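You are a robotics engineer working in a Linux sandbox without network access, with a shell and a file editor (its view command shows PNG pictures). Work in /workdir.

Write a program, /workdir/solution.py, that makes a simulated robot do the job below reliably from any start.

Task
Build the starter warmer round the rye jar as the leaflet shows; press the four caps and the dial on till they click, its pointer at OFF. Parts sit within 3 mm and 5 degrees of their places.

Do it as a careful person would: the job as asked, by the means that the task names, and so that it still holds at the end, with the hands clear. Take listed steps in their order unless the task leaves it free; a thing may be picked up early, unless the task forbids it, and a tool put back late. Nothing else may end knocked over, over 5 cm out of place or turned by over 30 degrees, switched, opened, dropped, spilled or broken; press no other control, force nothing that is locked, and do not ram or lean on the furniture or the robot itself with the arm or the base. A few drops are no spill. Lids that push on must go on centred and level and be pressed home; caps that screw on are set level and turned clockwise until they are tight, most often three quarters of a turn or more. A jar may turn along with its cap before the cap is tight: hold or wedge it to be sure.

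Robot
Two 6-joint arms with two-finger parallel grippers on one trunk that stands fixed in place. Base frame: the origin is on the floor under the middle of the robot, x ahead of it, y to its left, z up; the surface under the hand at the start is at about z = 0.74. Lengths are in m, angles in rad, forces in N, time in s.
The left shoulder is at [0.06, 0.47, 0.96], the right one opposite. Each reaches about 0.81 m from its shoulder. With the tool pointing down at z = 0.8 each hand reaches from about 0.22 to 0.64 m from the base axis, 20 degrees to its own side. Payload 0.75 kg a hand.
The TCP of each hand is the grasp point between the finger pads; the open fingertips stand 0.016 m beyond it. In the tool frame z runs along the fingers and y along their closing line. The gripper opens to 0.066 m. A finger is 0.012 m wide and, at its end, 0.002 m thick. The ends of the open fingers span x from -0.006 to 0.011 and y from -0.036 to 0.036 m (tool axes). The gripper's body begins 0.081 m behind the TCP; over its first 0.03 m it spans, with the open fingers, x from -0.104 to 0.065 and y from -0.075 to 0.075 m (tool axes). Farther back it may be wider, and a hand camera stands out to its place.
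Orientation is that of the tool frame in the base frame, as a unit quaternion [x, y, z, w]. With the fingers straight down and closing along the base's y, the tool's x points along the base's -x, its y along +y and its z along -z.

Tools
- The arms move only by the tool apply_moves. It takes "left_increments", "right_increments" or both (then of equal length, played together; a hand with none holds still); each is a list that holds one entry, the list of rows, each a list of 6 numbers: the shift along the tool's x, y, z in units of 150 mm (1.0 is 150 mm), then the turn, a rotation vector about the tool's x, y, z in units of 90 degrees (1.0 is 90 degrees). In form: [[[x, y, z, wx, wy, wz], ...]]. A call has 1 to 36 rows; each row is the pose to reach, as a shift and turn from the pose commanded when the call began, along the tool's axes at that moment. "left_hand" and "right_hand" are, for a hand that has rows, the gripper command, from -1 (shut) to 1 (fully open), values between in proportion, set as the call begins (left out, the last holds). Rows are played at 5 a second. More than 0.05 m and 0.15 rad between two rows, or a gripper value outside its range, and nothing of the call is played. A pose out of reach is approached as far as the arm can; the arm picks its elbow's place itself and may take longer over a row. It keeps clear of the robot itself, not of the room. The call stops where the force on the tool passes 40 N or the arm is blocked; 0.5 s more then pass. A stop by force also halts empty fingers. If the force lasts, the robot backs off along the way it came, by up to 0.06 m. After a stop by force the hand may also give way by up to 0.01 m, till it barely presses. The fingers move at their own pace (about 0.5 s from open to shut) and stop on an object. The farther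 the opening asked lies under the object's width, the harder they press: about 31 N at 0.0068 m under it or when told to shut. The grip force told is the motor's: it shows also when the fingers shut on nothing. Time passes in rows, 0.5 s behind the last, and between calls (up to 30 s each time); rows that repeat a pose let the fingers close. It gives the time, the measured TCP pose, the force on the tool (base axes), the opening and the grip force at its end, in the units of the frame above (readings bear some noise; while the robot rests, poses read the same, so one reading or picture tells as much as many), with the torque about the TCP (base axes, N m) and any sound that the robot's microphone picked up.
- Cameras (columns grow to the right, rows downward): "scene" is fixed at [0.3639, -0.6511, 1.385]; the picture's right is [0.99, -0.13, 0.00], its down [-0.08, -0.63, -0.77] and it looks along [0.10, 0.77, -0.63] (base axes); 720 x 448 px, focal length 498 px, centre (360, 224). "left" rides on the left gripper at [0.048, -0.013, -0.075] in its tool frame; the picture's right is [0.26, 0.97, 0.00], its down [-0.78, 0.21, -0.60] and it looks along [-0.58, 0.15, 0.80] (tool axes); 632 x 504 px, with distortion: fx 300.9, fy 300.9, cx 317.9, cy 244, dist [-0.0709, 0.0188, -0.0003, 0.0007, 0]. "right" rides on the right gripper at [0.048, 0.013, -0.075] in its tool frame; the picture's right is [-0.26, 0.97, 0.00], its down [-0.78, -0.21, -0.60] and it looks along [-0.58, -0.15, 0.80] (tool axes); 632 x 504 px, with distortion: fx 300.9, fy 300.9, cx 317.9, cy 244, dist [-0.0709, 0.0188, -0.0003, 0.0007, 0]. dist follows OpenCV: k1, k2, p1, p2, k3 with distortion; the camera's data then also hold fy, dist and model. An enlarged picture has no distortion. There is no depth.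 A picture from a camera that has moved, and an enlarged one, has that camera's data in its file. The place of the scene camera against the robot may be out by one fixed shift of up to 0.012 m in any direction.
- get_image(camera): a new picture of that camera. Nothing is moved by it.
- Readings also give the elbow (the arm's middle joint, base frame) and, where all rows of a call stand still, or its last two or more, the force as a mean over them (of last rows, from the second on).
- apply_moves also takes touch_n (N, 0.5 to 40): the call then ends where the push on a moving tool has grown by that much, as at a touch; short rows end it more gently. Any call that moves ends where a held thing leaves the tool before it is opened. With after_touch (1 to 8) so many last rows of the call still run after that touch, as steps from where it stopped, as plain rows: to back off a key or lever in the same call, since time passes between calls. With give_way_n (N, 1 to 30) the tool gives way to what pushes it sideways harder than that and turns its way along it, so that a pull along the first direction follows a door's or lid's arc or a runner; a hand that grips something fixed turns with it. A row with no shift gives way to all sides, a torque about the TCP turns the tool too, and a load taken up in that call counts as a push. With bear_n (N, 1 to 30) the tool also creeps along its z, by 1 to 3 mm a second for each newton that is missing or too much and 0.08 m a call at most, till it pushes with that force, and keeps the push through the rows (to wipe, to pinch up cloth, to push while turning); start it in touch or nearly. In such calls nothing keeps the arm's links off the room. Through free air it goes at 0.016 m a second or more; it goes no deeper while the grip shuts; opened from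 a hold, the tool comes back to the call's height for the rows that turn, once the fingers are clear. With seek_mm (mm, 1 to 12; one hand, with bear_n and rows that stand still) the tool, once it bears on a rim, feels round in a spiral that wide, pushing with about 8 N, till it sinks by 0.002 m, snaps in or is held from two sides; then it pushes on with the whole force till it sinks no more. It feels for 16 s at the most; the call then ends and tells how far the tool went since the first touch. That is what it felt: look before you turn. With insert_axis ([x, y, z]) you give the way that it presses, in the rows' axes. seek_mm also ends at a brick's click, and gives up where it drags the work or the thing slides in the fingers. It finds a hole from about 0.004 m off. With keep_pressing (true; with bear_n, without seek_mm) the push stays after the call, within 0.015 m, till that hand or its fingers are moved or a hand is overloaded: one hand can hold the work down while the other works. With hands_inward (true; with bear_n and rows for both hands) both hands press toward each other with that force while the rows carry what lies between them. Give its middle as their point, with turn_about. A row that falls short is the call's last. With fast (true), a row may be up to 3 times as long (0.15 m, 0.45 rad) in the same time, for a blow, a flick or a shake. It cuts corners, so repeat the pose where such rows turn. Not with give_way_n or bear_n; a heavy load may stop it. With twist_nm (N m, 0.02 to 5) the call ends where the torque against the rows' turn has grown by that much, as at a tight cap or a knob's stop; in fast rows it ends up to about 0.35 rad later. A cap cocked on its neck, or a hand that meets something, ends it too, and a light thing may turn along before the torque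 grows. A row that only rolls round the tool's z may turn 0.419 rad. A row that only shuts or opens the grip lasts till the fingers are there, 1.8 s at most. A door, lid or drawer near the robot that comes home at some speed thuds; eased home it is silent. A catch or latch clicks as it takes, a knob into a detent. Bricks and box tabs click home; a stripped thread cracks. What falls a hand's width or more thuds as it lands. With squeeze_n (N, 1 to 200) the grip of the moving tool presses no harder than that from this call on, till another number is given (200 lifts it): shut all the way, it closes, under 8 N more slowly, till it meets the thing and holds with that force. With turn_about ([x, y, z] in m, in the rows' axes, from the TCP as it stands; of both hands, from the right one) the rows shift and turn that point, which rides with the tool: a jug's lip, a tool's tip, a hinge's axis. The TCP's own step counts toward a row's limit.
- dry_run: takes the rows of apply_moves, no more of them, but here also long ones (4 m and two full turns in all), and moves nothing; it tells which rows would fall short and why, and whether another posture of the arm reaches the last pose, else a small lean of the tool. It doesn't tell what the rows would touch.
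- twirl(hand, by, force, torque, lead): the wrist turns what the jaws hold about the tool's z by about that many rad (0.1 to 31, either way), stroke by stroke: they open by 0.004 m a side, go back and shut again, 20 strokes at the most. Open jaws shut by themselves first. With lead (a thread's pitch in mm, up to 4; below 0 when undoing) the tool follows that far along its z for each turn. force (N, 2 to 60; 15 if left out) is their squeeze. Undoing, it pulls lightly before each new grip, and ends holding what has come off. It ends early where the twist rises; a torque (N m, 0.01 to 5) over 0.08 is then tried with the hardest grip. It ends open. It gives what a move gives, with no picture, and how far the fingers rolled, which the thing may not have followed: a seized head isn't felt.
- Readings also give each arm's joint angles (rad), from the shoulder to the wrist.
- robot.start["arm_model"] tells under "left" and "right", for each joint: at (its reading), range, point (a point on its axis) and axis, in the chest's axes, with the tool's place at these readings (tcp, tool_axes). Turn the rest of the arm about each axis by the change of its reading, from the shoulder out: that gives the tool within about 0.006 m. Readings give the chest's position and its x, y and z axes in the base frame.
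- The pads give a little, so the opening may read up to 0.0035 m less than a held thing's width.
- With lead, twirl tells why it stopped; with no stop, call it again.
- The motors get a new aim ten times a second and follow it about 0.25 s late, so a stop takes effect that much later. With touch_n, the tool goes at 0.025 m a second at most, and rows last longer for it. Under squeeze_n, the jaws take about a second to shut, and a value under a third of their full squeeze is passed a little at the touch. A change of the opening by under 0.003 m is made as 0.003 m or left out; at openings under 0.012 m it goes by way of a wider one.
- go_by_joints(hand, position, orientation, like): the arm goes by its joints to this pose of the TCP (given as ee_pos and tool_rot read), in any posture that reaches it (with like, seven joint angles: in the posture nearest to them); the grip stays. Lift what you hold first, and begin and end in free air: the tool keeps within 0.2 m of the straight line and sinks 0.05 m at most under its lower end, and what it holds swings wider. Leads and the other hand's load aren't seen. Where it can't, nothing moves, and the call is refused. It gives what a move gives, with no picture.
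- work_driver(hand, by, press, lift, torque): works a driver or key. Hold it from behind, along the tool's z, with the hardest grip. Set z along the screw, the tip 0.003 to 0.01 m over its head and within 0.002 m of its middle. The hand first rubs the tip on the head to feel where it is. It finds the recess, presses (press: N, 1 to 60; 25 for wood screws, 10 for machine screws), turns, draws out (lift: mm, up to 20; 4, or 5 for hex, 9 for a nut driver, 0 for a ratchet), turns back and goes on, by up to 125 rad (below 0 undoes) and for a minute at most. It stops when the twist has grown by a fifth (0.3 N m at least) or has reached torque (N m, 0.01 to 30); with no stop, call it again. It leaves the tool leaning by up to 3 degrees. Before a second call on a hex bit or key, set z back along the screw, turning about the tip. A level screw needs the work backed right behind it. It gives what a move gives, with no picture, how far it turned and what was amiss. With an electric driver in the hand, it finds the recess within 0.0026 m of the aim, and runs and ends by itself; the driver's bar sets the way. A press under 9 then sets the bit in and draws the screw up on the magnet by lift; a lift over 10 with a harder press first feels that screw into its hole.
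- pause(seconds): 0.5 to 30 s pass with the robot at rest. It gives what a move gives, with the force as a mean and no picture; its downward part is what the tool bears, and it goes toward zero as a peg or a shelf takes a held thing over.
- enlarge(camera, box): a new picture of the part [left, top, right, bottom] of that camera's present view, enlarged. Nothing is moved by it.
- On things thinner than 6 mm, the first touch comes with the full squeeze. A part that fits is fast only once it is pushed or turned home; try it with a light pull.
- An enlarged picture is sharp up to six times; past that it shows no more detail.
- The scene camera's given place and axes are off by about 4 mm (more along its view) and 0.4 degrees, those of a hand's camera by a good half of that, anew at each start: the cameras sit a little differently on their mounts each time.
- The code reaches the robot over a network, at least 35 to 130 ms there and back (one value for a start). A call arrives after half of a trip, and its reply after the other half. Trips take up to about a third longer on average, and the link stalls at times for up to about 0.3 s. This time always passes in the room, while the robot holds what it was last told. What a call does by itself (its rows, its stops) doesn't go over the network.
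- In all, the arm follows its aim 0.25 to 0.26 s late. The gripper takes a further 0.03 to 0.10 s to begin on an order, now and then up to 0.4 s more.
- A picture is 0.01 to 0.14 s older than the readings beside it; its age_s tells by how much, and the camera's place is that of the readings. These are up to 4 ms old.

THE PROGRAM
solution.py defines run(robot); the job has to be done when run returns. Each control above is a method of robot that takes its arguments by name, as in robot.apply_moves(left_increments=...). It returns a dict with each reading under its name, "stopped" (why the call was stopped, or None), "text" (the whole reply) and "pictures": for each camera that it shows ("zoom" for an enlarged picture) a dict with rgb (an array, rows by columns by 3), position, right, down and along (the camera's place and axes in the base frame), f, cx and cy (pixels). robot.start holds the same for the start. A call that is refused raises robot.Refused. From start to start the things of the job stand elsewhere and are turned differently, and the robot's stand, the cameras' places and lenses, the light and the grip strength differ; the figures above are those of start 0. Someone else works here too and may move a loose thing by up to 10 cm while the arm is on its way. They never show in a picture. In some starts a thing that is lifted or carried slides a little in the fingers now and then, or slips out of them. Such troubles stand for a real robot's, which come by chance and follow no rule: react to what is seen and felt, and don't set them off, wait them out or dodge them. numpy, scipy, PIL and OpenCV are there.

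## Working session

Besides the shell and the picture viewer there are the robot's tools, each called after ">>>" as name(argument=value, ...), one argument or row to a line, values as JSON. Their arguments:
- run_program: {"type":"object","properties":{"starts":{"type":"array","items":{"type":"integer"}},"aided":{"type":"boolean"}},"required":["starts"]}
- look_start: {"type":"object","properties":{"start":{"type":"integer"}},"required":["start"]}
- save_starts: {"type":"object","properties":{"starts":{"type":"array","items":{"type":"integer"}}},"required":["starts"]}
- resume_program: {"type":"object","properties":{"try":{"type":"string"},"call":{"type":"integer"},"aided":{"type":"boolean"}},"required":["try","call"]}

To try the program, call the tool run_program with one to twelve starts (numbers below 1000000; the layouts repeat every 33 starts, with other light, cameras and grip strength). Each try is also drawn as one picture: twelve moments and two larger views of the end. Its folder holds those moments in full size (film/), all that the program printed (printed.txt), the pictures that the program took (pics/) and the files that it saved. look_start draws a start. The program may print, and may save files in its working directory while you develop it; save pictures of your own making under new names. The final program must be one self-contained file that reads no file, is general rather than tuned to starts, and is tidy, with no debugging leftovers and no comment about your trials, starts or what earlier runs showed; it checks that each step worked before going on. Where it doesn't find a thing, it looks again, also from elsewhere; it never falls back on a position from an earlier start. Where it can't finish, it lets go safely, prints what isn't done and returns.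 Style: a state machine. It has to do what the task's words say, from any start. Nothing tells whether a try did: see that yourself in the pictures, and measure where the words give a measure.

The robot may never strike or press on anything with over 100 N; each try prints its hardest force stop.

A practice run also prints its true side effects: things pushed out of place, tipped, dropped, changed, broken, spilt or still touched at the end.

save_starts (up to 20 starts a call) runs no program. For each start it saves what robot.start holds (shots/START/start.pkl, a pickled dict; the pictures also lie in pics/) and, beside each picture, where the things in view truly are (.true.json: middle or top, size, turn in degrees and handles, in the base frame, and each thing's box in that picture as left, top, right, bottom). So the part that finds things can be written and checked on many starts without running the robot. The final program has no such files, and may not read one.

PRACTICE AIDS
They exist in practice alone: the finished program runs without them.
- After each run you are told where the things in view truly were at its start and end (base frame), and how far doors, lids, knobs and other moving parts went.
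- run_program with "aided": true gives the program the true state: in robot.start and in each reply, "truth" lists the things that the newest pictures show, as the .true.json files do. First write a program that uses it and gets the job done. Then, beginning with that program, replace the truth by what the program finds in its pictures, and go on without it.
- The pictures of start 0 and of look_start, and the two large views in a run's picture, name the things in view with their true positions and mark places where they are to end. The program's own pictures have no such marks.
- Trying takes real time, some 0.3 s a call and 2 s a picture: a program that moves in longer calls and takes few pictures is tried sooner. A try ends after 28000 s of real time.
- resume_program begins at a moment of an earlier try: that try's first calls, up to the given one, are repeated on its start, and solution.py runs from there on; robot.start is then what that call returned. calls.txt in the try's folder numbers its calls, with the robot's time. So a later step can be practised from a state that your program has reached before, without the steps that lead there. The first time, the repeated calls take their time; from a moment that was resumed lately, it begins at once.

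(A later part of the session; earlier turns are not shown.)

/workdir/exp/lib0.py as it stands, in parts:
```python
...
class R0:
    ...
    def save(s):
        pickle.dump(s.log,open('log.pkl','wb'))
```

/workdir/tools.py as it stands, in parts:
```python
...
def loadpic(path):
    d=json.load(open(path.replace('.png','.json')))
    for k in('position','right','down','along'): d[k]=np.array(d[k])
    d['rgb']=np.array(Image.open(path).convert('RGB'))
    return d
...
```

```bash
cd /workdir; cat > exp/vis0.py <<'EOF'
import numpy as np, cv2
from scipy.spatial.transform import Rotation as Rot
def rot(w): return Rot.from_rotvec(w).as_matrix()
def se3(R=np.eye(3),t=(0,0,0)):
    T=np.eye(4);T[:3,:3]=R;T[:3,3]=t;return T
def inv(T): return se3(T[:3,:3].T,-T[:3,:3].T@T[:3,3])
def twist(x): return se3(rot(x[3:6]),x[:3])
def untwist(T): return np.r_[T[:3,3],Rot.from_matrix(T[:3,:3]).as_rotvec()]
def app(T,P): return P@T[:3,:3].T+T[:3,3]
def flat(x,y,z,yaw=0): return se3(rot([0,0,yaw]),(x,y,z))
class View:
    def __init__(s,pic):
        s.rgb=pic['rgb'].astype('f4'); s.f=pic['f']; s.c=np.array([pic['cx'],pic['cy']]); s.dist=pic.get('dist')
        s.T=se3(Rot.from_matrix(np.stack([pic['right'],pic['down'],pic['along']],1)).as_matrix(),pic['position'])
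        s.gray=s.rgb.mean(2); s.h,s.w=s.gray.shape
    def px(s,Q):
        z=np.maximum(Q[...,2],1e-3);x=Q[...,0]/z;y=Q[...,1]/z
        if s.dist is not None:
            k1,k2,p1,p2,k3=s.dist; r=np.minimum(x*x+y*y,4); g=1+r*(k1+r*(k2+r*k3))
            x,y=x*g+2*p1*x*y+p2*(r+2*x*x),y*g+p1*(r+2*y*y)+2*p2*x*y
        return np.stack([x,y],-1)*s.f+s.c
def sample(img,uv):
    return cv2.remap(img,uv[...,0].astype('f4'),uv[...,1].astype('f4'),cv2.INTER_LINEAR,borderMode=cv2.BORDER_REPLICATE)
def edges(img,uv,n,sign,reach):
    s=np.arange(-reach-2,reach+2.01,0.5); t=np.stack([-n[:,1],n[:,0]],1)
    pr=sum(sample(img,uv[:,None]+s[None,:,None]*n[:,None]+k*t[:,None]) for k in(-1,0,1))/3
    g=(pr[:,4:]-pr[:,:-4]+pr[:,3:-1]-pr[:,1:-3])/3; s=s[2:-2]
    g=np.where(sign[:,None]==0,abs(g),g*sign[:,None])
    pk=(g[:,1:-1]>=g[:,:-2])&(g[:,1:-1]>g[:,2:])
    sc=np.where(pk,g[:,1:-1],0)*np.exp(-0.5*(s[1:-1]/reach)**2)
    i=sc.argmax(1)+1;r=np.arange(len(uv));a,b,c=g[r,i-1],g[r,i],g[r,i+1]
    d=np.clip(0.5*(a-c)/np.minimum(a-2*b+c,-1e-6),-1,1)
    return s[i]+0.5*d, np.where(sc.max(1)>0,b,0)
def seg(a,b,n):
    a=np.array(a,float);b=np.array(b,float);k=(np.arange(n)+.5)/n
    return np.c_[a+k[:,None]*(b-a),np.tile((b-a)/np.linalg.norm(b-a),(n,1))]
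def box(cx,cy,hx,hy,z,n,trim,m=None):
    m=m or n
    return np.vstack([seg([cx-hx+trim,cy-hy,z],[cx+hx-trim,cy-hy,z],n),seg([cx+hx,cy-hy+trim,z],[cx+hx,cy+hy-trim,z],m),seg([cx+hx-trim,cy+hy,z],[cx-hx+trim,cy+hy,z],n),seg([cx-hx,cy+hy-trim,z],[cx-hx,cy-hy+trim,z],m)])
def sg(E,s): return np.c_[E,np.full(len(E),s)]
G0=np.array([.068,.068,.125,.050,.0095,.0625,.0665,.120])
def base_model(g=G0):
    hx,top,bot,s,hs,px,p0,p1=g
    return np.vstack([sg(box(0,(top-bot)/2,hx,(top+bot)/2,0,16,.01,22),1)]+[sg(box(a*s,b*s,hs,hs,0,5,.002),-1) for a in(-1,1) for b in(-1,1)]+[sg(box(0,-(p0+p1)/2,px,(p1-p0)/2,0,12,.003,6),-1)])
def geom(v,T,E):
    Q=app(T,E[:,:3]);uv=v.px(Q);t=v.px(Q+1e-4*E[:,3:6]@T[:3,:3].T)-uv;t/=np.linalg.norm(t,axis=1)[:,None]+1e-12
    return uv,np.stack([t[:,1],-t[:,0]],1)
def fit_base(v,T,E,reaches=(10,6,3,2,1.5),img=None):
    img=v.rgb[...,2] if img is None else img
    dark=cv2.dilate((v.gray<45).astype('u1'),np.ones((5,5),'u1')); dark=cv2.morphologyEx(dark,cv2.MORPH_OPEN,np.ones((25,25),'u1')).astype('f4')
    for reach in reaches:
        uv,n=geom(v,T,E); d,g=edges(img,uv,n,E[:,6],reach); tg=uv+d[:,None]*n
        ok=(g>2)&(uv[:,0]>3)&(uv[:,1]>3)&(uv[:,0]<v.w-4)&(uv[:,1]<v.h-4)&(sample(dark,tg[None])[0]==0)
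        if ok.sum()<20: return T,0,9,None
        for it in range(4):
            res=lambda x:((v.px(app(T@twist(x),E[ok,:3]))-tg[ok])*n[ok]).sum(1)
            r=res(np.zeros(6));J=np.stack([(res(e*1e-5)-r)/1e-5 for e in np.eye(6)],1)
            w=1/(1+(r/(reach*0.25))**2)
            T=T@twist(-np.linalg.solve(J.T@(J*w[:,None])+np.eye(6),J.T@(w*r)))
    good=abs(r)<0.6
    return T,good.sum()/len(E),np.sqrt(np.mean(r[good]**2)),(np.where(ok)[0],tg[ok],n[ok])
def template(res):
    im=np.full((int(.26/res),int(.26/res)),.35,'f4');mk=np.zeros_like(im)
    def bx(i,x0,y0,x1,y1,c): cv2.rectangle(i,(int(round((x0+.13)/res)),int(round((y0+.13+.0285)/res))),(int(round((x1+.13)/res)),int(round((y1+.13+.0285)/res))),c,-1)
    bx(im,-.068,-.125,.068,.068,1);bx(im,-.0625,-.12,.0625,-.0665,.8)
    for a in(-.05,.05):
        for b in(-.05,.05):bx(im,a-.009,b-.009,a+.009,b+.009,.2)
    return im
def coarse(v,T,res=.002,half=.2):
    xs=np.arange(-half,half,res);X,Y=np.meshgrid(xs,xs-.0285)
    im=sample(v.rgb[...,2],v.px(app(T,np.stack([X,Y,0*X],-1))))
    t=template(res);best=(-1,)
    for a in range(-12,13,3):
        M=cv2.getRotationMatrix2D((t.shape[1]/2,t.shape[0]/2),-a,1);tt=cv2.warpAffine(t,M,t.shape[::-1],borderMode=cv2.BORDER_REPLICATE)[8:-8,20:-20]
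        c=cv2.matchTemplate(im,tt,cv2.TM_CCOEFF_NORMED);_,m,_,l=cv2.minMaxLoc(c)
        if m>best[0]:best=(m,a,xs[0]+(l[0]+tt.shape[1]/2)*res,xs[0]+(l[1]+tt.shape[0]/2)*res)
    m,a,x,y=best
    return T@flat(x,y-.0285,0,np.radians(a))@flat(0,.0285,0),m
def draw(v,T,E,im=None,col=(255,0,0),k=1):
    im=cv2.resize(v.rgb.astype('u1'),None,fx=k,fy=k,interpolation=cv2.INTER_CUBIC) if im is None else im
    for u in v.px(app(T,E[:,:3])):
        if np.all(abs(u)<1e4): cv2.circle(im,tuple(np.round(((u+.5)*k-.5)*16).astype(int)),16,col,-1,cv2.LINE_AA,4)
    return im
EOF
cat > exp/cal1.py <<'EOF'
import sys; sys.path[:0]=['/workdir/exp','/workdir']
from vis0 import *; from tools import *; import glob
np.set_printoptions(precision=2,suppress=True,linewidth=200)
out={}
for run,b in(('004_start0',(.378,.064,93)),('004_start7',(.447,.054,-88))):
    L=[l for l in pickle.load(open(f'/workdir/runs/{run}/log.pkl','rb')) if l['name']=='get_image']
    fs=[f for f in sorted(glob.glob(f'/workdir/runs/{run}/pics/*.png')) if '/000_' not in f]
    B=flat(b[0],b[1],.772,np.radians(b[2]))@flat(0,.0285,0);E=base_model();out[run]=[]
    for l,f in zip(L,fs):
        v=View(loadpic(f));T0=inv(v.T)@B
        T,m=coarse(v,T0);T,q,rms,ob=fit_base(v,T,E)
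        C=B@inv(T); h=l['args']['camera']
        if q>.4:
            print(f[-13:],'%.2f %.2f %.2f'%(m,q,rms),(C[:3,3]-v.T[:3,3])*1e3,Rot.from_matrix(C[:3,:3]@v.T[:3,:3].T).as_rotvec(degrees=True),np.array(l['state'][h+'_joint angles']))
            out[run].append(dict(f=f,h=h,T=T,ob=ob,l=l,B=B,q=q))
pickle.dump(out,open('/workdir/tmp/cal1.pkl','wb'))
EOF
python3 exp/cal1.py
```

```text
/005_left.png 0.76 0.55 0.22 [ 1.05 -2.31 -3.18] [-1.94  0.17  3.67] [ 1.07  0.9   0.    0.24 -0.43  2.09 -1.16]
/010_left.png 0.82 0.52 0.22 [-3.95  0.7  -4.17] [-2.65  0.25  4.05] [ 1.14  0.67  0.    0.79 -0.39  1.71 -0.9 ]
/014_left.png 0.77 0.49 0.22 [-4.2   0.26 -4.47] [-2.62  0.3   3.92] [ 1.14  0.64  0.    0.79 -0.38  1.7  -0.89]
/018_left.png 0.78 0.53 0.22 [ 0.29 -3.12  2.47] [-0.94  2.06  4.51] [0.71 0.52 0.   1.1  0.45 1.45 0.74]
/021_left.png 0.89 0.56 0.17 [ 1.93 -2.74  1.27] [-2.14  1.84  4.59] [ 1.09  0.41  0.    1.19 -0.04  1.34  1.88]
/026_left.png 0.79 0.51 0.22 [-2.75  1.23 -2.25] [-2.45  1.63  4.77] [ 0.79  0.34  0.    1.44  0.12  1.18 -0.88]
/029_left.png 0.81 0.78 0.23 [-4.52 -1.4  -2.47] [-2.26  1.68  5.53] [ 0.89  0.01  0.    2.29  0.27  0.4  -1.55]
/033_left.png 0.72 0.58 0.24 [-3.04 -6.78 -0.31] [-1.82  1.8   4.81] [ 1.16  0.38  0.    1.41 -0.08  1.09  0.74]
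/037_left.png 0.84 0.49 0.19 [-2.36  0.97 -2.74] [-2.23  0.77  4.19] [ 0.96  0.65  0.    0.72 -0.15  1.76 -0.71]
/041_left.png 0.82 0.47 0.21 [-2.4   1.07 -2.5 ] [-2.34  0.8   4.36] [ 0.98  0.64  0.    0.84 -0.16  1.66 -0.66]
/046_left.png 0.78 0.51 0.23 [-0.02  6.12 -2.85] [-3.23  1.37  4.06] [ 0.99  0.59  0.    0.85 -0.16  1.65 -0.65]
/050_left.png 0.90 0.60 0.22 [-4.93 -1.04 -2.72] [-2.09  0.7   4.76] [ 0.93  0.36  0.    1.32 -0.12  1.39 -1.  ]
/061_left.png 0.55 0.48 0.25 [-2.73 -4.11 -1.26] [-1.56  1.58  4.28] [1.21 0.55 0.   0.81 0.01 1.59 1.2 ]
/064_left.png 0.87 0.50 0.17 [-1.64 -3.77  1.9 ] [-1.36  2.45  4.43] [0.97 0.42 0.   1.14 0.27 1.32 0.19]
/082_left.png 0.72 0.43 0.19 [-1.44  0.19  0.39] [-1.6   2.17  4.54] [ 0.76  0.61  0.    1.06  0.4   1.39 -0.3 ]
/092_left.png 0.59 0.41 0.26 [ 0.22 -4.02  1.41] [0.41 3.05 4.29] [ 0.52  0.56  0.    1.62  1.03  0.96 -2.34]
/116_left.png 0.85 0.59 0.18 [6.98 0.86 1.75] [-0.98  3.59  4.11] [0.72 0.68 0.   1.06 0.79 1.17 1.68]
/119_left.png 0.91 0.63 0.24 [ 4.69 -0.17  2.81] [-1.93  3.49  3.95] [1.05 0.48 0.   1.04 0.3  1.07 2.11]
/153_left.png 0.57 0.41 0.23 [ 2.02 -0.38  9.68] [-2.02  4.57  4.13] [ 0.99  0.22  0.    1.88  0.79  0.46 -0.36]
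/160_left.png 0.83 0.80 0.22 [ 1.85 -4.81  1.86] [-0.2   2.72  4.78] [ 0.43  0.3   0.    2.19  1.22  0.9  -0.87]
/164_left.png 0.82 0.78 0.20 [ 1.67 -4.74  1.95] [-0.03  2.67  4.84] [ 0.42  0.33  0.    2.2   1.22  0.9  -0.89]
/168_left.png 0.82 0.80 0.20 [ 1.86 -4.52  2.02] [-0.11  2.7   4.83] [ 0.43  0.3   0.    2.2   1.23  0.89 -0.88]
/176_left.png 0.76 0.75 0.23 [ 0.78 -5.02  1.73] [-0.69  2.81  5.08] [ 0.62  0.15  0.    2.38  1.52  0.62 -1.25]
190_right.png 0.90 0.63 0.23 [ 2.33 -1.95  0.03] [-1.45  1.68 -1.19] [ 0.77  0.41  0.    1.14  0.21  1.56 -1.57]
194_right.png 0.87 0.62 0.24 [ 2.13 -2.21  0.05] [-1.43  1.64 -1.18] [ 0.77  0.45  0.    1.11  0.21  1.58 -1.57]
199_right.png 0.91 0.65 0.25 [ 0.97 -2.28  0.25] [-1.45  1.52 -1.26] [ 0.77  0.42  0.    1.11  0.21  1.58 -1.58]
202_right.png 0.84 0.58 0.25 [-1.89  0.47 -0.52] [-1.03  0.2  -1.69] [0.93 0.47 0.   0.92 0.08 1.71 0.13]
205_right.png 0.75 0.46 0.19 [-4.56 -3.14 -3.62] [-0.71 -0.56 -1.76] [0.98 0.85 0.   0.25 0.08 2.08 0.55]
209_right.png 0.81 0.55 0.23 [-2.4  -0.73 -1.75] [-1.08 -0.13 -1.81] [0.97 0.84 0.   0.27 0.09 2.05 0.48]
212_right.png 0.80 0.53 0.25 [-1.49  0.96 -0.86] [-1.33 -0.01 -1.76] [0.97 0.85 0.   0.26 0.08 2.06 0.48]
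215_right.png 0.93 0.70 0.24 [1.54 0.22 0.18] [-1.09  1.47 -1.37] [ 0.63  0.35  0.    1.31  0.06  1.48 -1.4 ]
243_right.png 0.90 0.58 0.22 [ 1.   -0.03  1.11] [-1.16  0.06 -1.73] [ 1.07  0.38  0.    1.09 -0.13  1.92 -0.57]
/005_left.png 0.90 0.57 0.23 [-4.35 -3.6   3.88] [ 0.73 -1.98  1.52] [ 0.72  0.91  0.    0.25 -0.    2.04 -1.27]
/009_left.png 0.86 0.55 0.25 [-7.86 -2.45  2.96] [ 0.63 -2.49  1.25] [ 0.76  0.73  0.    0.71  0.02  1.66 -1.15]
/014_left.png 0.87 0.55 0.22 [-5.96 -1.75  2.66] [ 0.49 -2.08  1.28] [ 0.76  0.69  0.    0.72  0.03  1.65 -1.13]
/018_left.png 0.86 0.56 0.25 [-7.94 -2.34  1.66] [ 0.04 -2.43  1.44] [ 0.89  0.91  0.    0.26 -0.1   1.93 -0.9 ]
/021_left.png 0.85 0.62 0.23 [-5.36 -0.3   0.67] [ 1.04 -1.58  0.92] [ 0.59  0.47  0.    1.4   0.41  1.18 -0.93]
/025_left.png 0.88 0.57 0.24 [-6.76 -2.77  1.75] [ 0.68 -2.05  1.54] [ 0.71  0.84  0.    0.44  0.15  1.87 -0.67]
/028_left.png 0.88 0.61 0.26 [-5.56 -0.71  1.55] [ 0.8  -2.    1.12] [ 0.66  0.51  0.    1.15  0.19  1.49 -1.09]
/032_left.png 0.83 0.71 0.23 [-6.28 -0.95 -0.77] [ 1.07 -1.05  0.64] [ 0.52  0.18  0.    1.95  0.72  0.76 -0.37]
/036_left.png 0.85 0.66 0.24 [-3.2  -5.83  0.06] [ 0.27 -1.68  1.22] [0.96 0.48 0.   0.96 0.12 1.52 1.59]
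/040_left.png 0.85 0.63 0.22 [-2.62 -5.54  0.14] [ 0.19 -1.62  1.2 ] [0.96 0.47 0.   0.97 0.12 1.52 1.61]
/045_left.png 0.82 0.64 0.26 [-3.28 -6.25 -0.37] [ 0.36 -1.78  1.15] [0.96 0.52 0.   0.94 0.12 1.54 1.61]
/049_left.png 0.46 0.57 0.26 [-6.54  0.4   1.24] [ 1.52 -0.67  0.75] [ 0.16  0.27  0.    1.78  0.63  1.04 -1.16]
/052_left.png 0.57 0.61 0.22 [-5.12 -0.31 -1.71] [ 0.89 -1.37  0.83] [ 0.62  0.11  0.    1.86  0.55  0.99 -0.67]
/056_left.png 0.75 0.61 0.27 [-5.43  1.79  0.09] [ 1.32 -0.86  0.83] [ 0.34  0.08  0.    1.96  0.68  0.96 -1.89]
/060_left.png 0.73 0.55 0.20 [-4.48 -6.12 -0.38] [ 0.78 -1.62  1.53] [0.78 0.86 0.   0.46 0.31 1.69 1.03]
/064_left.png 0.75 0.54 0.23 [-0.43 -2.91  0.83] [ 1.51 -0.47  1.41] [ 0.39  1.15  0.    0.23  0.53  1.83 -0.68]
/067_left.png 0.80 0.57 0.20 [-1.03 -3.35  2.15] [ 1.54 -0.84  1.57] [ 0.44  1.15  0.    0.21  0.5   1.89 -0.71]
/080_left.png 0.68 0.58 0.25 [-5.84  1.17  0.57] [ 1.14 -1.03  0.57] [ 0.53  0.36  0.    1.91  0.83  0.61 -1.57]
/107_left.png 0.74 0.59 0.24 [-6.45  1.85 -0.65] [ 1.16 -0.22 -0.11] [ 0.83  0.44  0.    2.11  1.88  0.28 -1.23]
/110_left.png 0.69 0.55 0.24 [-9.21  4.4  -0.54] [ 1.31  0.02 -0.5 ] [ 0.83  0.46  0.    2.08  2.06  0.29 -1.4 ]
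/114_left.png 0.79 0.59 0.27 [-5.8  -3.    0.96] [ 0.63 -1.44  0.4 ] [0.85 0.32 0.   1.53 0.26 0.96 1.47]
/121_left.png 0.78 0.52 0.26 [-5.92 -2.04  0.95] [ 0.96 -1.17  0.36] [0.79 0.36 0.   1.66 0.55 0.73 1.3 ]
/128_left.png 0.64 0.48 0.22 [-8.74 -2.32 -0.89] [-0.2  -1.49 -0.06] [ 1.11  0.31  0.    1.64 -0.07  0.62  1.62]
/133_left.png 0.60 0.46 0.20 [-8.57 -2.6  -1.11] [-0.17 -1.44 -0.04] [ 1.11  0.27  0.    1.63 -0.07  0.64  1.62]
/137_left.png 0.63 0.47 0.23 [-8.86 -2.19 -0.62] [-0.18 -1.42 -0.14] [ 1.12  0.3   0.    1.62 -0.08  0.63  1.64]
/144_left.png 0.57 0.56 0.21 [-9.05  1.18  1.14] [-0.83 -0.32 -1.12] [ 1.19  0.09  0.    2.12 -0.65  0.31  1.23]
/151_left.png 0.74 0.51 0.23 [-5.83 -0.67  0.41] [ 1.14 -1.03  0.53] [0.57 0.56 0.   1.34 0.72 0.99 1.33]
/174_left.png 0.84 0.61 0.25 [-7.65  1.25 -1.14] [ 0.98 -1.04  0.28] [0.59 0.37 0.   1.72 0.85 0.78 0.33]
/177_left.png 0.60 0.48 0.16 [-15.51  -0.82  -0.39] [-0.19 -2.91  0.65] [0.88 0.64 0.   0.76 0.05 1.29 1.98]
/180_left.png 0.69 0.50 0.22 [-2.82  0.52  0.67] [ 0.96 -0.62  0.35] [0.53 0.67 0.   1.32 0.71 0.9  1.99]
188_right.png 0.79 0.68 0.21 [-8.17  4.61  1.56] [ 1.15 -0.09 -4.16] [ 0.5   0.95  0.    0.26  0.37  1.86 -1.23]
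193_right.png 0.86 0.73 0.21 [-10.7    3.8    1.94] [ 0.44 -0.26 -4.42] [ 0.48  0.73  0.    0.79  0.46  1.7  -1.42]
197_right.png 0.87 0.75 0.21 [-9.7   3.75  1.54] [ 0.57 -0.04 -4.37] [ 0.47  0.7   0.    0.78  0.46  1.71 -1.42]
200_right.png 0.83 0.80 0.25 [-5.11  7.67  1.59] [ 1.9  -1.05 -4.03] [1.   0.8  0.   0.25 0.08 2.12 0.59]
210_right.png 0.86 0.76 0.20 [-10.26   4.19   1.26] [ 1.41 -0.29 -4.3 ] [ 0.58  0.56  0.    0.84  0.33  1.63 -1.18]
217_right.png 0.48 0.55 0.22 [-6.55  3.03 -2.95] [ 1.74 -1.93 -3.87] [0.86 0.9  0.   0.24 0.19 2.2  0.66]
221_right.png 0.67 0.55 0.21 [-7.29  7.1  -2.62] [ 1.04 -1.76 -4.12] [0.87 0.49 0.   1.12 0.22 1.66 0.52]
226_right.png 0.72 0.63 0.20 [-6.    6.04 -1.03] [ 1.24 -1.22 -4.13] [0.88 0.45 0.   1.13 0.22 1.64 0.52]
229_right.png 0.74 0.67 0.21 [-6.79  7.34  5.63] [ 2.52  0.3  -3.85] [1.14 0.27 0.   1.6  0.08 1.01 0.42]
232_right.png 0.74 0.68 0.17 [-5.02  7.21  1.84] [ 2.06 -0.04 -4.02] [ 0.9  -0.4   0.    2.19  0.22  1.04  0.37]
235_right.png 0.80 0.80 0.20 [-6.08  5.86  1.62] [ 1.15  0.36 -4.18] [ 0.69 -0.2   0.    2.39  0.73  0.65 -0.82]
239_right.png 0.78 0.80 0.23 [-12.02   3.2    1.13] [ 2.74 -0.3  -3.73] [ 0.93  0.13  0.    1.52 -0.    1.27 -1.52]
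257_right.png 0.76 0.79 0.20 [-7.46  6.73  1.53] [ 1.79  0.18 -4.13] [ 0.64 -0.47  0.    2.5   0.53  0.72 -0.78]
```

```bash
cd /workdir; cat > exp/cal2.py <<'EOF'
import sys; sys.path[:0]=['/workdir/exp','/workdir']
from vis0 import *; from tools import *
np.set_printoptions(precision=2,suppress=True,linewidth=200)
out=pickle.load(open('/workdir/tmp/cal1.pkl','rb'))
E=base_model()
# per-edge mean residual in mm
names=['outS']*16+['outE']*22+['outN']*16+['outW']*22+[f's{a}{b}{k}' for a in'WE' for b in'SN' for k in'SENW' for _ in range(5)]+['pS']*12+['pE']*6+['pN']*12+['pW']*6
acc={}
for run in out:
    for o in out[run]:
        v=View(loadpic(o['f']));T=o['T']
        uv,n=geom(v,T,E);d,g=edges(v.rgb[...,2],uv,n,E[:,6],3)
        N=np.cross([0,0,1],E[:,3:6]);sc=((v.px(app(T,E[:,:3]+1e-3*N))-uv)*n).sum(1)
        for k,dd,gg,ss in zip(names,d,g,sc):
            if gg>3: acc.setdefault(k,[]).append((dd/ss,gg))
for k,a in acc.items(): a=np.array(a);print(k,len(a),np.percentile(a[:,0],[25,50,75]),np.median(a[:,1]))
o=out['004_start0'][6];v=View(loadpic(o['f']));Image.fromarray(draw(v,o['T'],E,k=3)[:900,400:1500]).save('/workdir/tmp/a.png')
EOF
python3 exp/cal2.py
```

```text
outS 1092 [-0.21 -0.11 -0.05] 36.669599533081055
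outE 1415 [-0.16 -0.07  0.02] 40.09906768798828
outN 1114 [-0.03  0.05  0.16] 37.84233474731445
outW 1521 [-0.14 -0.06  0.02] 39.62607955932617
sWSS 343 [0.51 1.06 1.71] 38.40657424926758
sWSE 364 [0.22 0.63 1.25] 38.70551109313965
sWSN 359 [0.65 1.21 2.03] 38.518341064453125
sWSW 341 [1.01 1.67 2.36] 37.429359436035156
sWNS 375 [0.2  0.51 1.03] 42.266597747802734
sWNE 370 [0.37 0.9  1.41] 39.80007743835449
sWNN 365 [1.49 2.01 2.9 ] 36.89094924926758
sWNW 365 [1.05 1.57 2.19] 37.942054748535156
sESS 346 [0.35 0.92 1.57] 38.66227149963379
sESE 327 [0.4  1.48 2.16] 34.2842903137207
sESN 337 [0.84 1.53 2.28] 37.91362762451172
sESW 354 [0.47 0.89 1.63] 41.91661071777344
sENS 360 [0.17 0.51 1.04] 41.506242752075195
sENE 328 [0.55 1.62 2.23] 38.31748962402344
sENN 335 [1.58 1.99 2.85] 36.899845123291016
sENW 352 [0.59 0.97 1.46] 40.54242706298828
pS 806 [-0.08  0.05  0.25] 6.8658881187438965
pE 415 [0.47 0.67 0.91] 7.44476842880249
pN 853 [-0.39 -0.22 -0.04] 7.710611820220947
pW 377 [0.52 0.7  1.02] 6.908315181732178
```

View /workdir/tmp/a.png

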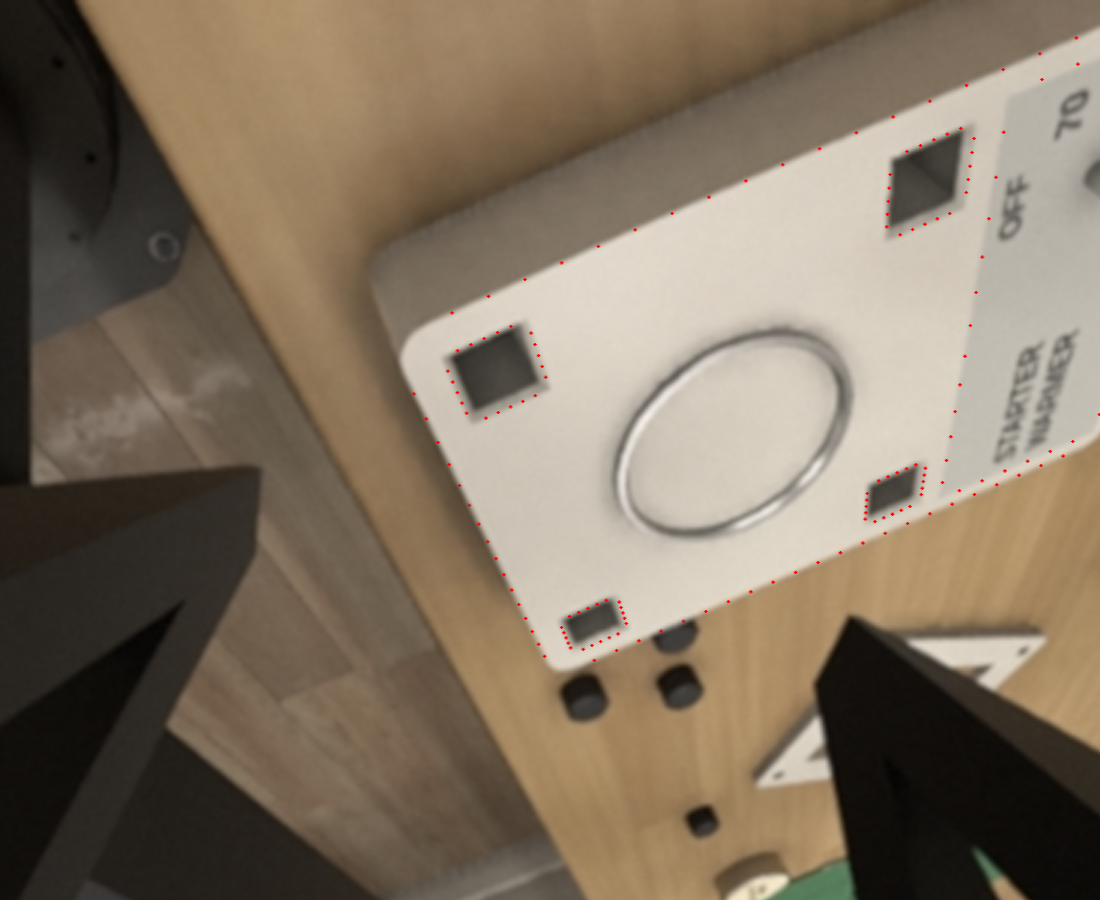

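```bash
cd /workdir; cat > exp/cal3.py <<'EOF'
import sys; sys.path[:0]=['/workdir/exp','/workdir']
from vis0 import *; from tools import *
from scipy.optimize import least_squares
np.set_printoptions(precision=2,suppress=True,linewidth=220)
out=pickle.load(open('/workdir/tmp/cal1.pkl','rb'))
E=base_model([.068,.068,.125,.0495,.0095,.0618,.0663,.120]);E=np.vstack([E[:76],E[156:]])
IDX=[0,1,3,4,5,6]
def fk(h,q,full=False):
    s=1 if h=='left' else -1
    ax=np.array([[0,0,-s],[0,1,0],[0,1,0],[0,0,-s],[0,1,0],[0,0,-s]],float)
    off=np.array([[.06,.47*s,.96],[0,0,0],[.05955,0,.3],[0,0,.3],[0,0,0],[0,0,0]])
    T=np.eye(4);F=[]
    for i in range(6):
        T=T@se3(rot(ax[i]*q[i]),off[i]);F.append(T)
    T=T@se3(t=(0,0,.1998))
    if full: return T,np.array([f[:3,3] for f in F]),np.array([f[:3,:3]@a for f,a in zip(F,ax)])
    return T
def mount(h):
    s=1 if h=='left' else -1
    return se3(Rot.from_matrix(np.array([[.2561*s,.9666,0],[-.7757,.2055*s,-.5966],[-.5768,.1528*s,.8025]]).T).as_matrix(),(.0478,-.0128*s,-.0747))
def jac(h,q):
    T,P,A=fk(h,q,True);return np.r_[np.cross(A,T[:3,3]-P).T,A.T]
D={}
for run in out:
    for o in out[run]:
        v=View(loadpic(o['f']));T,q_,rms,ob=fit_base(v,o['T'],E,(2,1.5,1.5));h=o['h'];st=o['l']['state']
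        if q_<.7: continue
        i,tg,n=ob
        res=lambda x:((v.px(app(T@twist(x),E[i,:3]))-tg)*n).sum(1)
        r=res(np.zeros(6));J=np.stack([(res(e*1e-5)-r)/1e-5 for e in np.eye(6)],1)[abs(r)<.6]
        q0=np.array(st[h+'_joint angles'])[IDX];q=q0.copy();Tt=v.T@inv(mount(h))
        for _ in range(3):
            F=fk(h,q);q=q+np.linalg.solve(jac(h,q),np.r_[np.array(st[h+'_ee_pos'])-F[:3,3],Rot.from_matrix(Tt[:3,:3]@F[:3,:3].T).as_rotvec()])
        tau=jac(h,q).T@np.r_[st[h+'_mean force'],st[h+'_ft_torque']]
        D.setdefault((run,h),[]).append(dict(T=T,H=J.T@J,q=q,q0=q0,tau=tau,B=o['B'],f=o['f'][-13:],cam=v.T,ee=np.array(st[h+'_ee_pos']),rms=rms))
pickle.dump(D,open('/workdir/tmp/cal3.pkl','wb'))
for k,d in D.items():
    print(k,len(d),np.std([e['q']-e['q0'] for e in d],0)*1e3, np.std([(fk(k[1],e['q'])@mount(k[1]))[:3,3]-e['cam'][:3,3] for e in d],0)*1e3, np.mean([(fk(k[1],e['q'])@mount(k[1]))[:3,3]-e['cam'][:3,3] for e in d],0)*1e3,np.median([e['rms'] for e in d]))
    C=np.linalg.inv(d[3]['H'])*.15**2;print(np.sqrt(np.diag(C))*[1e3,1e3,1e3,57,57,57])
EOF
python3 exp/cal3.py
cat > exp/cal4.py <<'EOF'
src=open('/workdir/exp/cal3.py').read().split('D={}')[0];exec(src)
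D=pickle.load(open('/workdir/tmp/cal3.pkl','rb'))
def grav(h,q):
    T,P,A=fk(h,q,True)
    pts=[(P[1]+P[2])/2,(P[2]+P[3])/2,(P[3]+T[:3,3])/2];m=[.8,.75,.85];first=[1,2,4]
    tau=np.zeros(6)
    for p,mm,f in zip(pts,m,first):
        for j in range(6):
            if j<=f or (f==2 and j==3): tau[j]+=A[j]@np.cross(p-P[j],[0,0,-9.81*mm])
    return tau
def run(key,parts):
    h=key[1];d=D[key]
    if key==('004_start0','left'): d=d
    sizes=dict(off=6,mount=6,base=4,flex=6,back=6,root=6,scale=6,tool=0,len=3,sin=12)
    pri=dict(off=[.05]*6,mount=[.003]*3+[.005]*3,base=[.001,.001,.002,.01],flex=[.02]*6,back=[.01]*6,root=[.005]*3+[.02]*3,scale=[.03]*6,sin=[.02]*12)
    sig=np.concatenate([pri[p] for p in parts])
    def un(x):
        o={};i=0
        for p in sizes:o[p]=np.zeros(sizes[p])
        for p in parts:o[p]=x[i:i+sizes[p]];i+=sizes[p]
        return o
    for e in d:e['g']=grav(h,e['q']);e['L']=np.linalg.cholesky(np.linalg.inv(np.linalg.inv(e['H'])*.3**2+np.diag([.0002]*3+[.0005]*3)**2)).T
    def errs(x):
        o=un(x);R=[]
        for e in d:
            q=e['q']+o['off']+o['flex']*e['g']+o['back']*np.tanh(e['tau']*np.array([2,2,2,20,20,50]))+o['scale']*e['q']+o['sin'][:6]*np.sin(e['q'])+o['sin'][6:]*np.cos(e['q'])
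            S=se3(t=(.06,.47*(1 if h=='left' else -1),.91))
            C=S@twist(o['root'])@inv(S)@fk(h,q)@mount(h)@twist(o['mount']);B=e['B']@flat(*o['base'])
            R.append(untwist(inv(e['T'])@inv(C)@B))
        return np.array(R)
    f=lambda x:np.r_[np.concatenate([e['L']@r for e,r in zip(d,errs(x))]),x/sig]
    s=least_squares(f,np.zeros(len(sig)),loss='soft_l1',x_scale=sig)
    R=errs(s.x);print(key,parts,'cost %.0f'%s.cost,'mad',np.median(abs(R),0)*1.48*[1e3,1e3,1e3,57,57,57])
    sd=np.sqrt(np.diag(np.linalg.inv(s.jac.T@s.jac)))
    return un(s.x),un(sd),R
if __name__=='__main__':
  for key in D:
    for parts in(['off','mount','base'],['off','mount','base','flex'],['off','mount','base','flex','back'],['off','mount','base','flex','back','root'],['off','mount','base','flex','back','scale']):
        o,sd,R=run(key,parts)
        if len(parts)>=5:
            for p in parts:print('     ',p,o[p]*1e3,'+-',sd[p]*1e3)
EOF
python3 exp/cal4.py
```

```text
('004_start0', 'left') 21 [ 0.65 15.55 31.4   4.13 14.27  8.19] [0.21 0.39 0.19] [ 0.34 -0.19  0.4 ] 0.10732439403346677
[0.04 0.04 0.07 0.09 0.11 0.02]
('004_start0', 'right') 9 [0.55 3.01 6.15 1.19 3.43 0.92] [0.16 0.24 0.21] [-0.56  0.22 -0.26] 0.15494995237481363
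[0.07 0.04 0.18 0.09 0.07 0.03]
('004_start7', 'left') 24 [0.66 3.42 7.27 1.31 3.44 2.28] [0.25 0.21 0.15] [ 0.29 -0.02  0.35] 0.16978530435140526
[0.03 0.03 0.07 0.07 0.11 0.02]
('004_start7', 'right') 12 [0.87 2.53 4.85 0.98 2.53 1.05] [0.09 0.22 0.13] [-0.74 -0.   -0.24] 0.11888332856891883
[0.05 0.07 0.17 0.07 0.12 0.03]
('004_start0', 'left') ['off', 'mount', 'base'] cost 61 mad [0.17 0.14 0.3  0.2  0.15 0.05]
('004_start0', 'left') ['off', 'mount', 'base', 'flex'] cost 52 mad [0.23 0.1  0.27 0.16 0.13 0.05]
('004_start0', 'left') ['off', 'mount', 'base', 'flex', 'back'] cost 51 mad [0.23 0.11 0.22 0.17 0.13 0.05]
      off [-3.58 -6.79 -3.08 28.83 -9.5  68.31] +- [2.66 2.82 2.29 0.41 0.54 5.22]
      mount [0.64 0.21 0.57 3.49 1.7  0.59] +- [0.3  0.25 0.4  0.48 3.1  4.15]
      base [-0.78 -0.66  2.82 -9.48] +- [0.81 1.14 0.58 2.81]
      flex [ 0.    0.48  0.35  1.52 -0.74  0.  ] +- [20.    0.22  0.52  1.15  1.42 20.  ]
      back [-0.01 -0.03  0.23 -0.01 -0.04 -0.16] +- [0.21 0.19 0.21 0.23 0.21 0.3 ]
('004_start0', 'left') ['off', 'mount', 'base', 'flex', 'back', 'root'] cost 46 mad [0.19 0.14 0.2  0.15 0.13 0.05]
      off [ -7.26 -10.75  -4.43  28.25  -9.21  67.43] +- [19.96  4.05  2.42  0.46  0.73  5.33]
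      mount [0.55 0.33 0.3  3.11 2.07 0.84] +- [0.3  0.28 0.48 0.51 3.16 4.23]
      base [ 0.02 -0.09  0.37 -5.36] +- [0.99 1.   1.94 8.21]
      flex [-0.    0.39  0.78 -0.77 -2.73  0.  ] +- [20.    0.22  0.55  1.79  2.04 20.  ]
      back [ 0.08  0.07  0.18  0.1  -0.01 -0.09] +- [0.22 0.19 0.21 0.24 0.21 0.29]
      root [-2.63 -0.56 -2.55  2.65  4.52  1.15] +- [ 3.41  2.53  2.01  2.04  1.81 18.68]
('004_start0', 'left') ['off', 'mount', 'base', 'flex', 'back', 'scale'] cost 44 mad [0.24 0.11 0.29 0.15 0.14 0.04]
      off [ -4.55 -16.84   3.46  28.25 -11.18  69.85] +- [2.52 4.5  5.79 0.46 1.05 5.18]
      mount [0.64 0.12 0.7  3.45 1.43 0.41] +- [0.3  0.29 0.49 0.53 3.06 4.11]
      base [-0.27 -0.33  3.34 -8.18] +- [0.75 0.95 0.64 2.32]
      flex [-0.    2.01 -1.14  2.87  1.03  0.  ] +- [20.    0.53  1.    2.28  1.72 20.  ]
      back [-0.02 -0.05  0.28  0.04 -0.14 -0.27] +- [0.21 0.18 0.2  0.23 0.22 0.3 ]
      scale [ 1.12 -6.87  0.23  0.54  1.8   0.09] +- [1.38 2.81 1.34 1.1  0.91 0.25]
('004_start0', 'right') ['off', 'mount', 'base'] cost 21 mad [0.27 0.17 0.55 0.21 0.12 0.05]
('004_start0', 'right') ['off', 'mount', 'base', 'flex'] cost 15 mad [0.19 0.1  0.4  0.18 0.08 0.03]
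('004_start0', 'right') ['off', 'mount', 'base', 'flex', 'back'] cost 13 mad [0.13 0.14 0.16 0.15 0.12 0.03]
      off [ 0.43 28.87 12.85 -7.96 26.44 38.96] +- [ 2.15  7.06 25.25  1.13  4.23  6.84]
      mount [ 1.01  0.97 -1.44 -6.73  2.95  2.33] +- [0.64 1.07 1.35 1.26 3.68 4.78]
      base [-0.23  0.28 -0.12 -9.73] +- [0.88 1.   1.61 3.32]
      flex [-0.   -2.39 -6.69  5.42  7.82 -0.  ] +- [20.    0.72  5.98  7.12  9.27 20.  ]
      back [-0.26 -1.59  0.22  0.17 -0.08 -0.41] +- [0.61 1.05 0.6  0.38 0.75 0.59]
('004_start0', 'right') ['off', 'mount', 'base', 'flex', 'back', 'root'] cost 13 mad [0.14 0.13 0.19 0.15 0.1  0.03]
      off [ 2.78 23.9  21.83 -7.16 26.85 38.02] +- [19.74 13.43 29.48  1.51  4.57  7.21]
      mount [ 0.9   0.65 -1.4  -7.23  3.43  2.64] +- [0.71 1.31 1.74 1.54 3.92 5.03]
      base [ 0.01  0.08  0.04 -5.66] +- [0.99 1.   1.89 7.65]
      flex [ 0.   -2.33 -8.61  4.44 11.75 -0.  ] +- [20.    0.75  6.84  8.39 10.59 20.  ]
      back [-0.31 -1.49  0.11  0.21  0.   -0.39] +- [0.62 1.12 0.62 0.45 0.77 0.59]
      root [ 2.35 -0.24 -0.24 -2.59 -0.08  0.44] +- [ 4.07  2.54  2.95  6.34  4.74 18.61]
('004_start0', 'right') ['off', 'mount', 'base', 'flex', 'back', 'scale'] cost 11 mad [0.16 0.08 0.2  0.12 0.08 0.04]
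      off [ 6.08 34.51 19.31 -7.96 45.65 38.63] +- [ 3.43 28.51 33.72  1.41 17.29  6.95]
      mount [ 1.02  0.4  -1.37 -7.04  2.96  2.33] +- [0.63 1.14 1.42 1.21 3.76 4.81]
      base [ 0.19  0.01 -0.98 -9.63] +- [0.97 0.98 1.9  3.38]
      flex [ 0.   -2.04 -5.79  3.   -6.75  0.  ] +- [20.    5.31 10.23 17.67 13.64 20.  ]
      back [-0.07 -2.15  0.2  -0.33  0.04 -0.12] +- [0.58 1.77 0.74 0.43 0.82 0.61]
      scale [ -5.94 -12.85 -10.79  -6.32 -12.17  -0.92] +- [ 2.99 22.71  8.71 14.41  9.36  0.67]
('004_start7', 'left') ['off', 'mount', 'base'] cost 221 mad [0.65 0.75 0.64 0.16 0.11 0.14]
('004_start7', 'left') ['off', 'mount', 'base', 'flex'] cost 198 mad [0.66 0.71 0.48 0.22 0.15 0.17]
('004_start7', 'left') ['off', 'mount', 'base', 'flex', 'back'] cost 188 mad [0.69 0.57 0.55 0.16 0.11 0.13]
      off [ 14.34  -6.6   -4.06 -29.89 -23.48  23.79] +- [2.99 3.29 4.73 0.65 0.98 5.18]
      mount [-0.21  2.83 -4.44  2.81 -0.02 -0.25] +- [0.35 0.52 0.75 0.7  3.01 4.02]
      base [ 0.98  1.21  2.13 -5.09] +- [1.24 1.35 1.07 3.25]
      flex [-0.    0.55  3.09 -3.38 12.09 -0.  ] +- [20.    0.22  1.12  2.34  3.24 20.  ]
      back [ 0.75  0.09 -0.27  0.63  1.04  0.32] +- [0.44 0.34 0.45 0.32 0.42 0.48]
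('004_start7', 'left') ['off', 'mount', 'base', 'flex', 'back', 'root'] cost 171 mad [0.52 0.8  0.47 0.16 0.14 0.12]
      off [ 10.79  -3.14  -2.62 -27.94 -21.85  25.37] +- [19.64  4.84  4.08  0.7   1.1   5.24]
      mount [-0.15  2.83 -5.02  2.05 -0.55 -0.67] +- [0.37 0.51 0.81 0.8  3.04 4.06]
      base [-0.01  0.06  0.4  -2.37] +- [0.99 0.99 1.96 6.79]
      flex [-0.    0.41  2.58 -3.84 10.52 -0.  ] +- [20.    0.22  1.01  3.47  3.4  20.  ]
      back [ 0.54  0.18 -0.29  0.63  0.8   0.16] +- [0.43 0.28 0.35 0.31 0.37 0.49]
      root [-1.5  -0.21 -2.8   1.33 -5.85 -1.69] +- [ 2.91  2.9   2.2   2.23  2.12 18.76]
('004_start7', 'left') ['off', 'mount', 'base', 'flex', 'back', 'scale'] cost 159 mad [0.48 0.66 0.39 0.17 0.13 0.16]
      off [ 15.83   4.03  13.42 -29.42 -14.61  22.05] +- [3.57 6.93 9.64 0.8  2.21 5.22]
      mount [-0.14  3.22 -5.6   2.02  0.26 -0.04] +- [0.35 0.6  0.94 0.72 3.02 4.02]
      base [ 0.95  1.26  2.93 -6.47] +- [1.27 1.41 1.18 3.33]
      flex [ -0.    -0.39   1.85 -10.37   1.01   0.  ] +- [20.    0.96  2.26  5.27  3.81 20.  ]
      back [ 0.39 -0.37  0.32  0.27  0.48 -0.08] +- [0.42 0.33 0.47 0.3  0.47 0.54]
      scale [-1.82 -7.43 -9.19 -4.34 -7.72 -1.41] +- [2.41 4.04 1.31 2.4  1.34 0.41]
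('004_start7', 'right') ['off', 'mount', 'base'] cost 52 mad [0.32 0.29 0.26 0.07 0.12 0.09]
('004_start7', 'right') ['off', 'mount', 'base', 'flex'] cost 49 mad [0.3  0.31 0.3  0.11 0.13 0.09]
('004_start7', 'right') ['off', 'mount', 'base', 'flex', 'back'] cost 42 mad [0.41 0.26 0.24 0.1  0.14 0.11]
      off [ 11.52  -7.61  -7.41   1.74 -27.24  66.24] +- [3.27 3.22 5.26 0.87 1.41 5.44]
      mount [ 0.07  3.73 -2.04 -5.32  0.84  1.13] +- [0.53 0.91 1.11 0.85 3.16 4.16]
      base [-1.21  1.44  5.08 13.74] +- [1.45 1.71 1.48 3.47]
      flex [  0.     0.     2.1    3.91 -10.31  -0.  ] +- [20.    0.15  1.27  3.55  4.14 20.  ]
      back [ 1.04 -0.76  0.46  0.77 -0.65 -0.92] +- [0.53 0.49 0.54 0.32 0.28 0.74]
('004_start7', 'right') ['off', 'mount', 'base', 'flex', 'back', 'root'] cost 27 mad [0.37 0.27 0.38 0.1  0.05 0.06]
      off [  6.06  -4.34  -7.42  -0.68 -30.88  65.5 ] +- [19.88  4.8   4.9   0.97  1.48  5.25]
      mount [ 0.49  3.82 -0.93 -3.86 -0.88 -0.23] +- [0.44 0.76 1.   0.99 3.07 4.05]
      base [-0.01  0.14  0.43  8.67] +- [0.99 1.01 1.97 8.08]
      flex [-0.    0.06  2.17  2.95 -4.2   0.  ] +- [20.    0.15  1.25  4.74  3.91 20.  ]
      back [ 1.   -0.54  0.3   0.54 -0.42 -0.68] +- [0.49 0.48 0.43 0.3  0.29 0.6 ]
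      root [-4.75 -0.26 -3.06  5.13  2.47  0.96] +- [ 4.32  3.41  2.34  3.31  3.33 18.66]
('004_start7', 'right') ['off', 'mount', 'base', 'flex', 'back', 'scale'] cost 34 mad [0.31 0.08 0.29 0.07 0.08 0.07]
      off [ 12.41   5.74 -19.35   1.04 -20.17  66.25] +- [5.46 5.19 8.85 0.8  2.97 5.41]
      mount [-0.18  4.96 -2.93 -4.35  0.7   1.07] +- [0.53 1.08 1.28 0.86 3.14 4.14]
      base [-1.92  2.37  6.21 13.61] +- [2.34 2.78 1.85 5.42]
      flex [  0.    -2.23   5.79  -4.43 -20.75  -0.  ] +- [20.    0.77  1.73  6.93  5.27 20.  ]
      back [ 0.51 -0.62  0.54  0.74 -0.45 -0.56] +- [0.53 0.49 0.44 0.34 0.3  0.68]
      scale [-0.63  8.82 -2.51 -2.32 -5.31 -0.56] +- [1.44 4.44 2.19 3.58 1.87 0.57]
```

```bash
cd /workdir
cat > exp/lib1.py <<'EOF'
import numpy as np, pickle, time, cv2
from scipy.spatial.transform import Rotation as Rot
def rot(w): return Rot.from_rotvec(w).as_matrix()
def se3(R=np.eye(3),t=(0,0,0)):
    T=np.eye(4);T[:3,:3]=R;T[:3,3]=t;return T
def inv(T): return se3(T[:3,:3].T,-T[:3,:3].T@T[:3,3])
def twist(x): return se3(rot(x[3:6]),x[:3])
def untwist(T): return np.r_[T[:3,3],Rot.from_matrix(T[:3,:3]).as_rotvec()]
IDX=[0,1,3,4,5,6]
def fk(h,q,full=False):
    s=1 if h=='left' else -1
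    ax=np.array([[0,0,-s],[0,1,0],[0,1,0],[0,0,-s],[0,1,0],[0,0,-s]],float)
    off=np.array([[.06,.47*s,.96],[0,0,0],[.05955,0,.3],[0,0,.3],[0,0,0],[0,0,0]])
    T=np.eye(4);F=[]
    for i in range(6):
        T=T@se3(rot(ax[i]*q[i]),off[i]);F.append(T)
    T=T@se3(t=(0,0,.1998))
    if full: return T,np.array([f[:3,3] for f in F]),np.array([f[:3,:3]@a for f,a in zip(F,ax)])
    return T
def jac(h,q):
    T,P,A=fk(h,q,True);return np.r_[np.cross(A,T[:3,3]-P).T,A.T]
def ikn(h,q,T):
    for _ in range(30):
        F=fk(h,q);e=np.r_[T[:3,3]-F[:3,3],Rot.from_matrix(T[:3,:3]@F[:3,:3].T).as_rotvec()]
        if abs(e).max()<1e-8:break
        d=np.linalg.solve(jac(h,q),e);q=q+d*min(1,.3/abs(d).max())
    return q
def qread(h,st):
    q0=np.array(st[h+'_joint angles'])[IDX];J=jac(h,q0)[:3];e=np.array(st[h+'_ee_pos'])-fk(h,q0)[:3,3]
    return q0+J.T@np.linalg.solve(J@J.T+np.eye(3)*(.0001/.0003)**2,e)
def down(p,yaw,pitch=0.,roll=0.):
    return se3(Rot.from_euler('z',yaw,degrees=True).as_matrix()@np.diag([-1.,1,-1])@Rot.from_euler('yx',[pitch,roll],degrees=True).as_matrix(),p)
class R1:
    def __init__(s,robot):
        s.r=robot; s.last=robot.start; s.log=[]
        s.cmd={h:fk(h,np.array(robot.start['arm_model'][h]['at'])[IDX]) for h in('left','right')}
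    def call(s,name,tag='',**k):
        t=time.time()
        r=getattr(s.r,name)(**k)
        if 'left_ee_pos' in r: s.last=r
        rr={a:b for a,b in r.items() if a!='pictures'}
        rr['pics']={c:{a:b for a,b in p.items() if a!='rgb'} for c,p in r.get('pictures',{}).items()}
        s.log.append(dict(name=name,tag=tag,args=k,r=rr,cmd=dict(s.cmd),state={a:b for a,b in s.last.items() if a not in('pictures','truth','arm_model')},dt=time.time()-t))
        return r
    def move(s,h,T,grip=None,step=0.04,hold=0,**k):
        x=untwist(inv(s.cmd[h])@T)
        n=int(max(1,np.ceil(np.linalg.norm(x[:3])/step),np.ceil(np.linalg.norm(x[3:])/0.14)))
        rows=[list(np.r_[x[:3]/0.15,x[3:]/(np.pi/2)]*i/n) for i in range(1,n+1)]
        rows+=[rows[-1]]*hold
        a={h+'_increments':[rows]}
        if grip is not None:a[h+'_hand']=grip
        s.cmd[h]=T
        r=s.call('apply_moves',**a,**k)
        if 'reach' in r['text'] or r['stopped']: print(r['text'])
        return r
    def save(s):
        pickle.dump(s.log,open('log.pkl','wb'))
EOF
cat > exp/e3.py <<'EOF'
def run(robot):
    s=R1(robot);rng=np.random.default_rng(int(robot.start['left_ee_pos'][0]*1e4))
    for h,T0 in(('left',down([.38,.09,.89],-45)),('right',down([.40,-.2,.87],10,-15))):
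        s.move(h,T0,hold=3,tag='go');q0=ikn(h,qread(h,s.last),T0);q=q0.copy()
        for k in range(36 if h=='left' else 16):
            q=q0+(q-q0)*.6+rng.normal(size=6)*np.array([1,1,1,2,2,2])*rng.choice([.003,.01,.02])
            s.move(h,fk(h,q),tag='step',hold=k%3)
            s.call('pause',seconds=.5,tag='p1')
            if k%6==0: s.call('pause',seconds=2,tag='p2')
        s.move(h,down([.3,.35 if h=='left' else -.35,1.0],0))
    s.save()
EOF
cat exp/lib1.py exp/e3.py > solution.py
```

```text
(no output)
```

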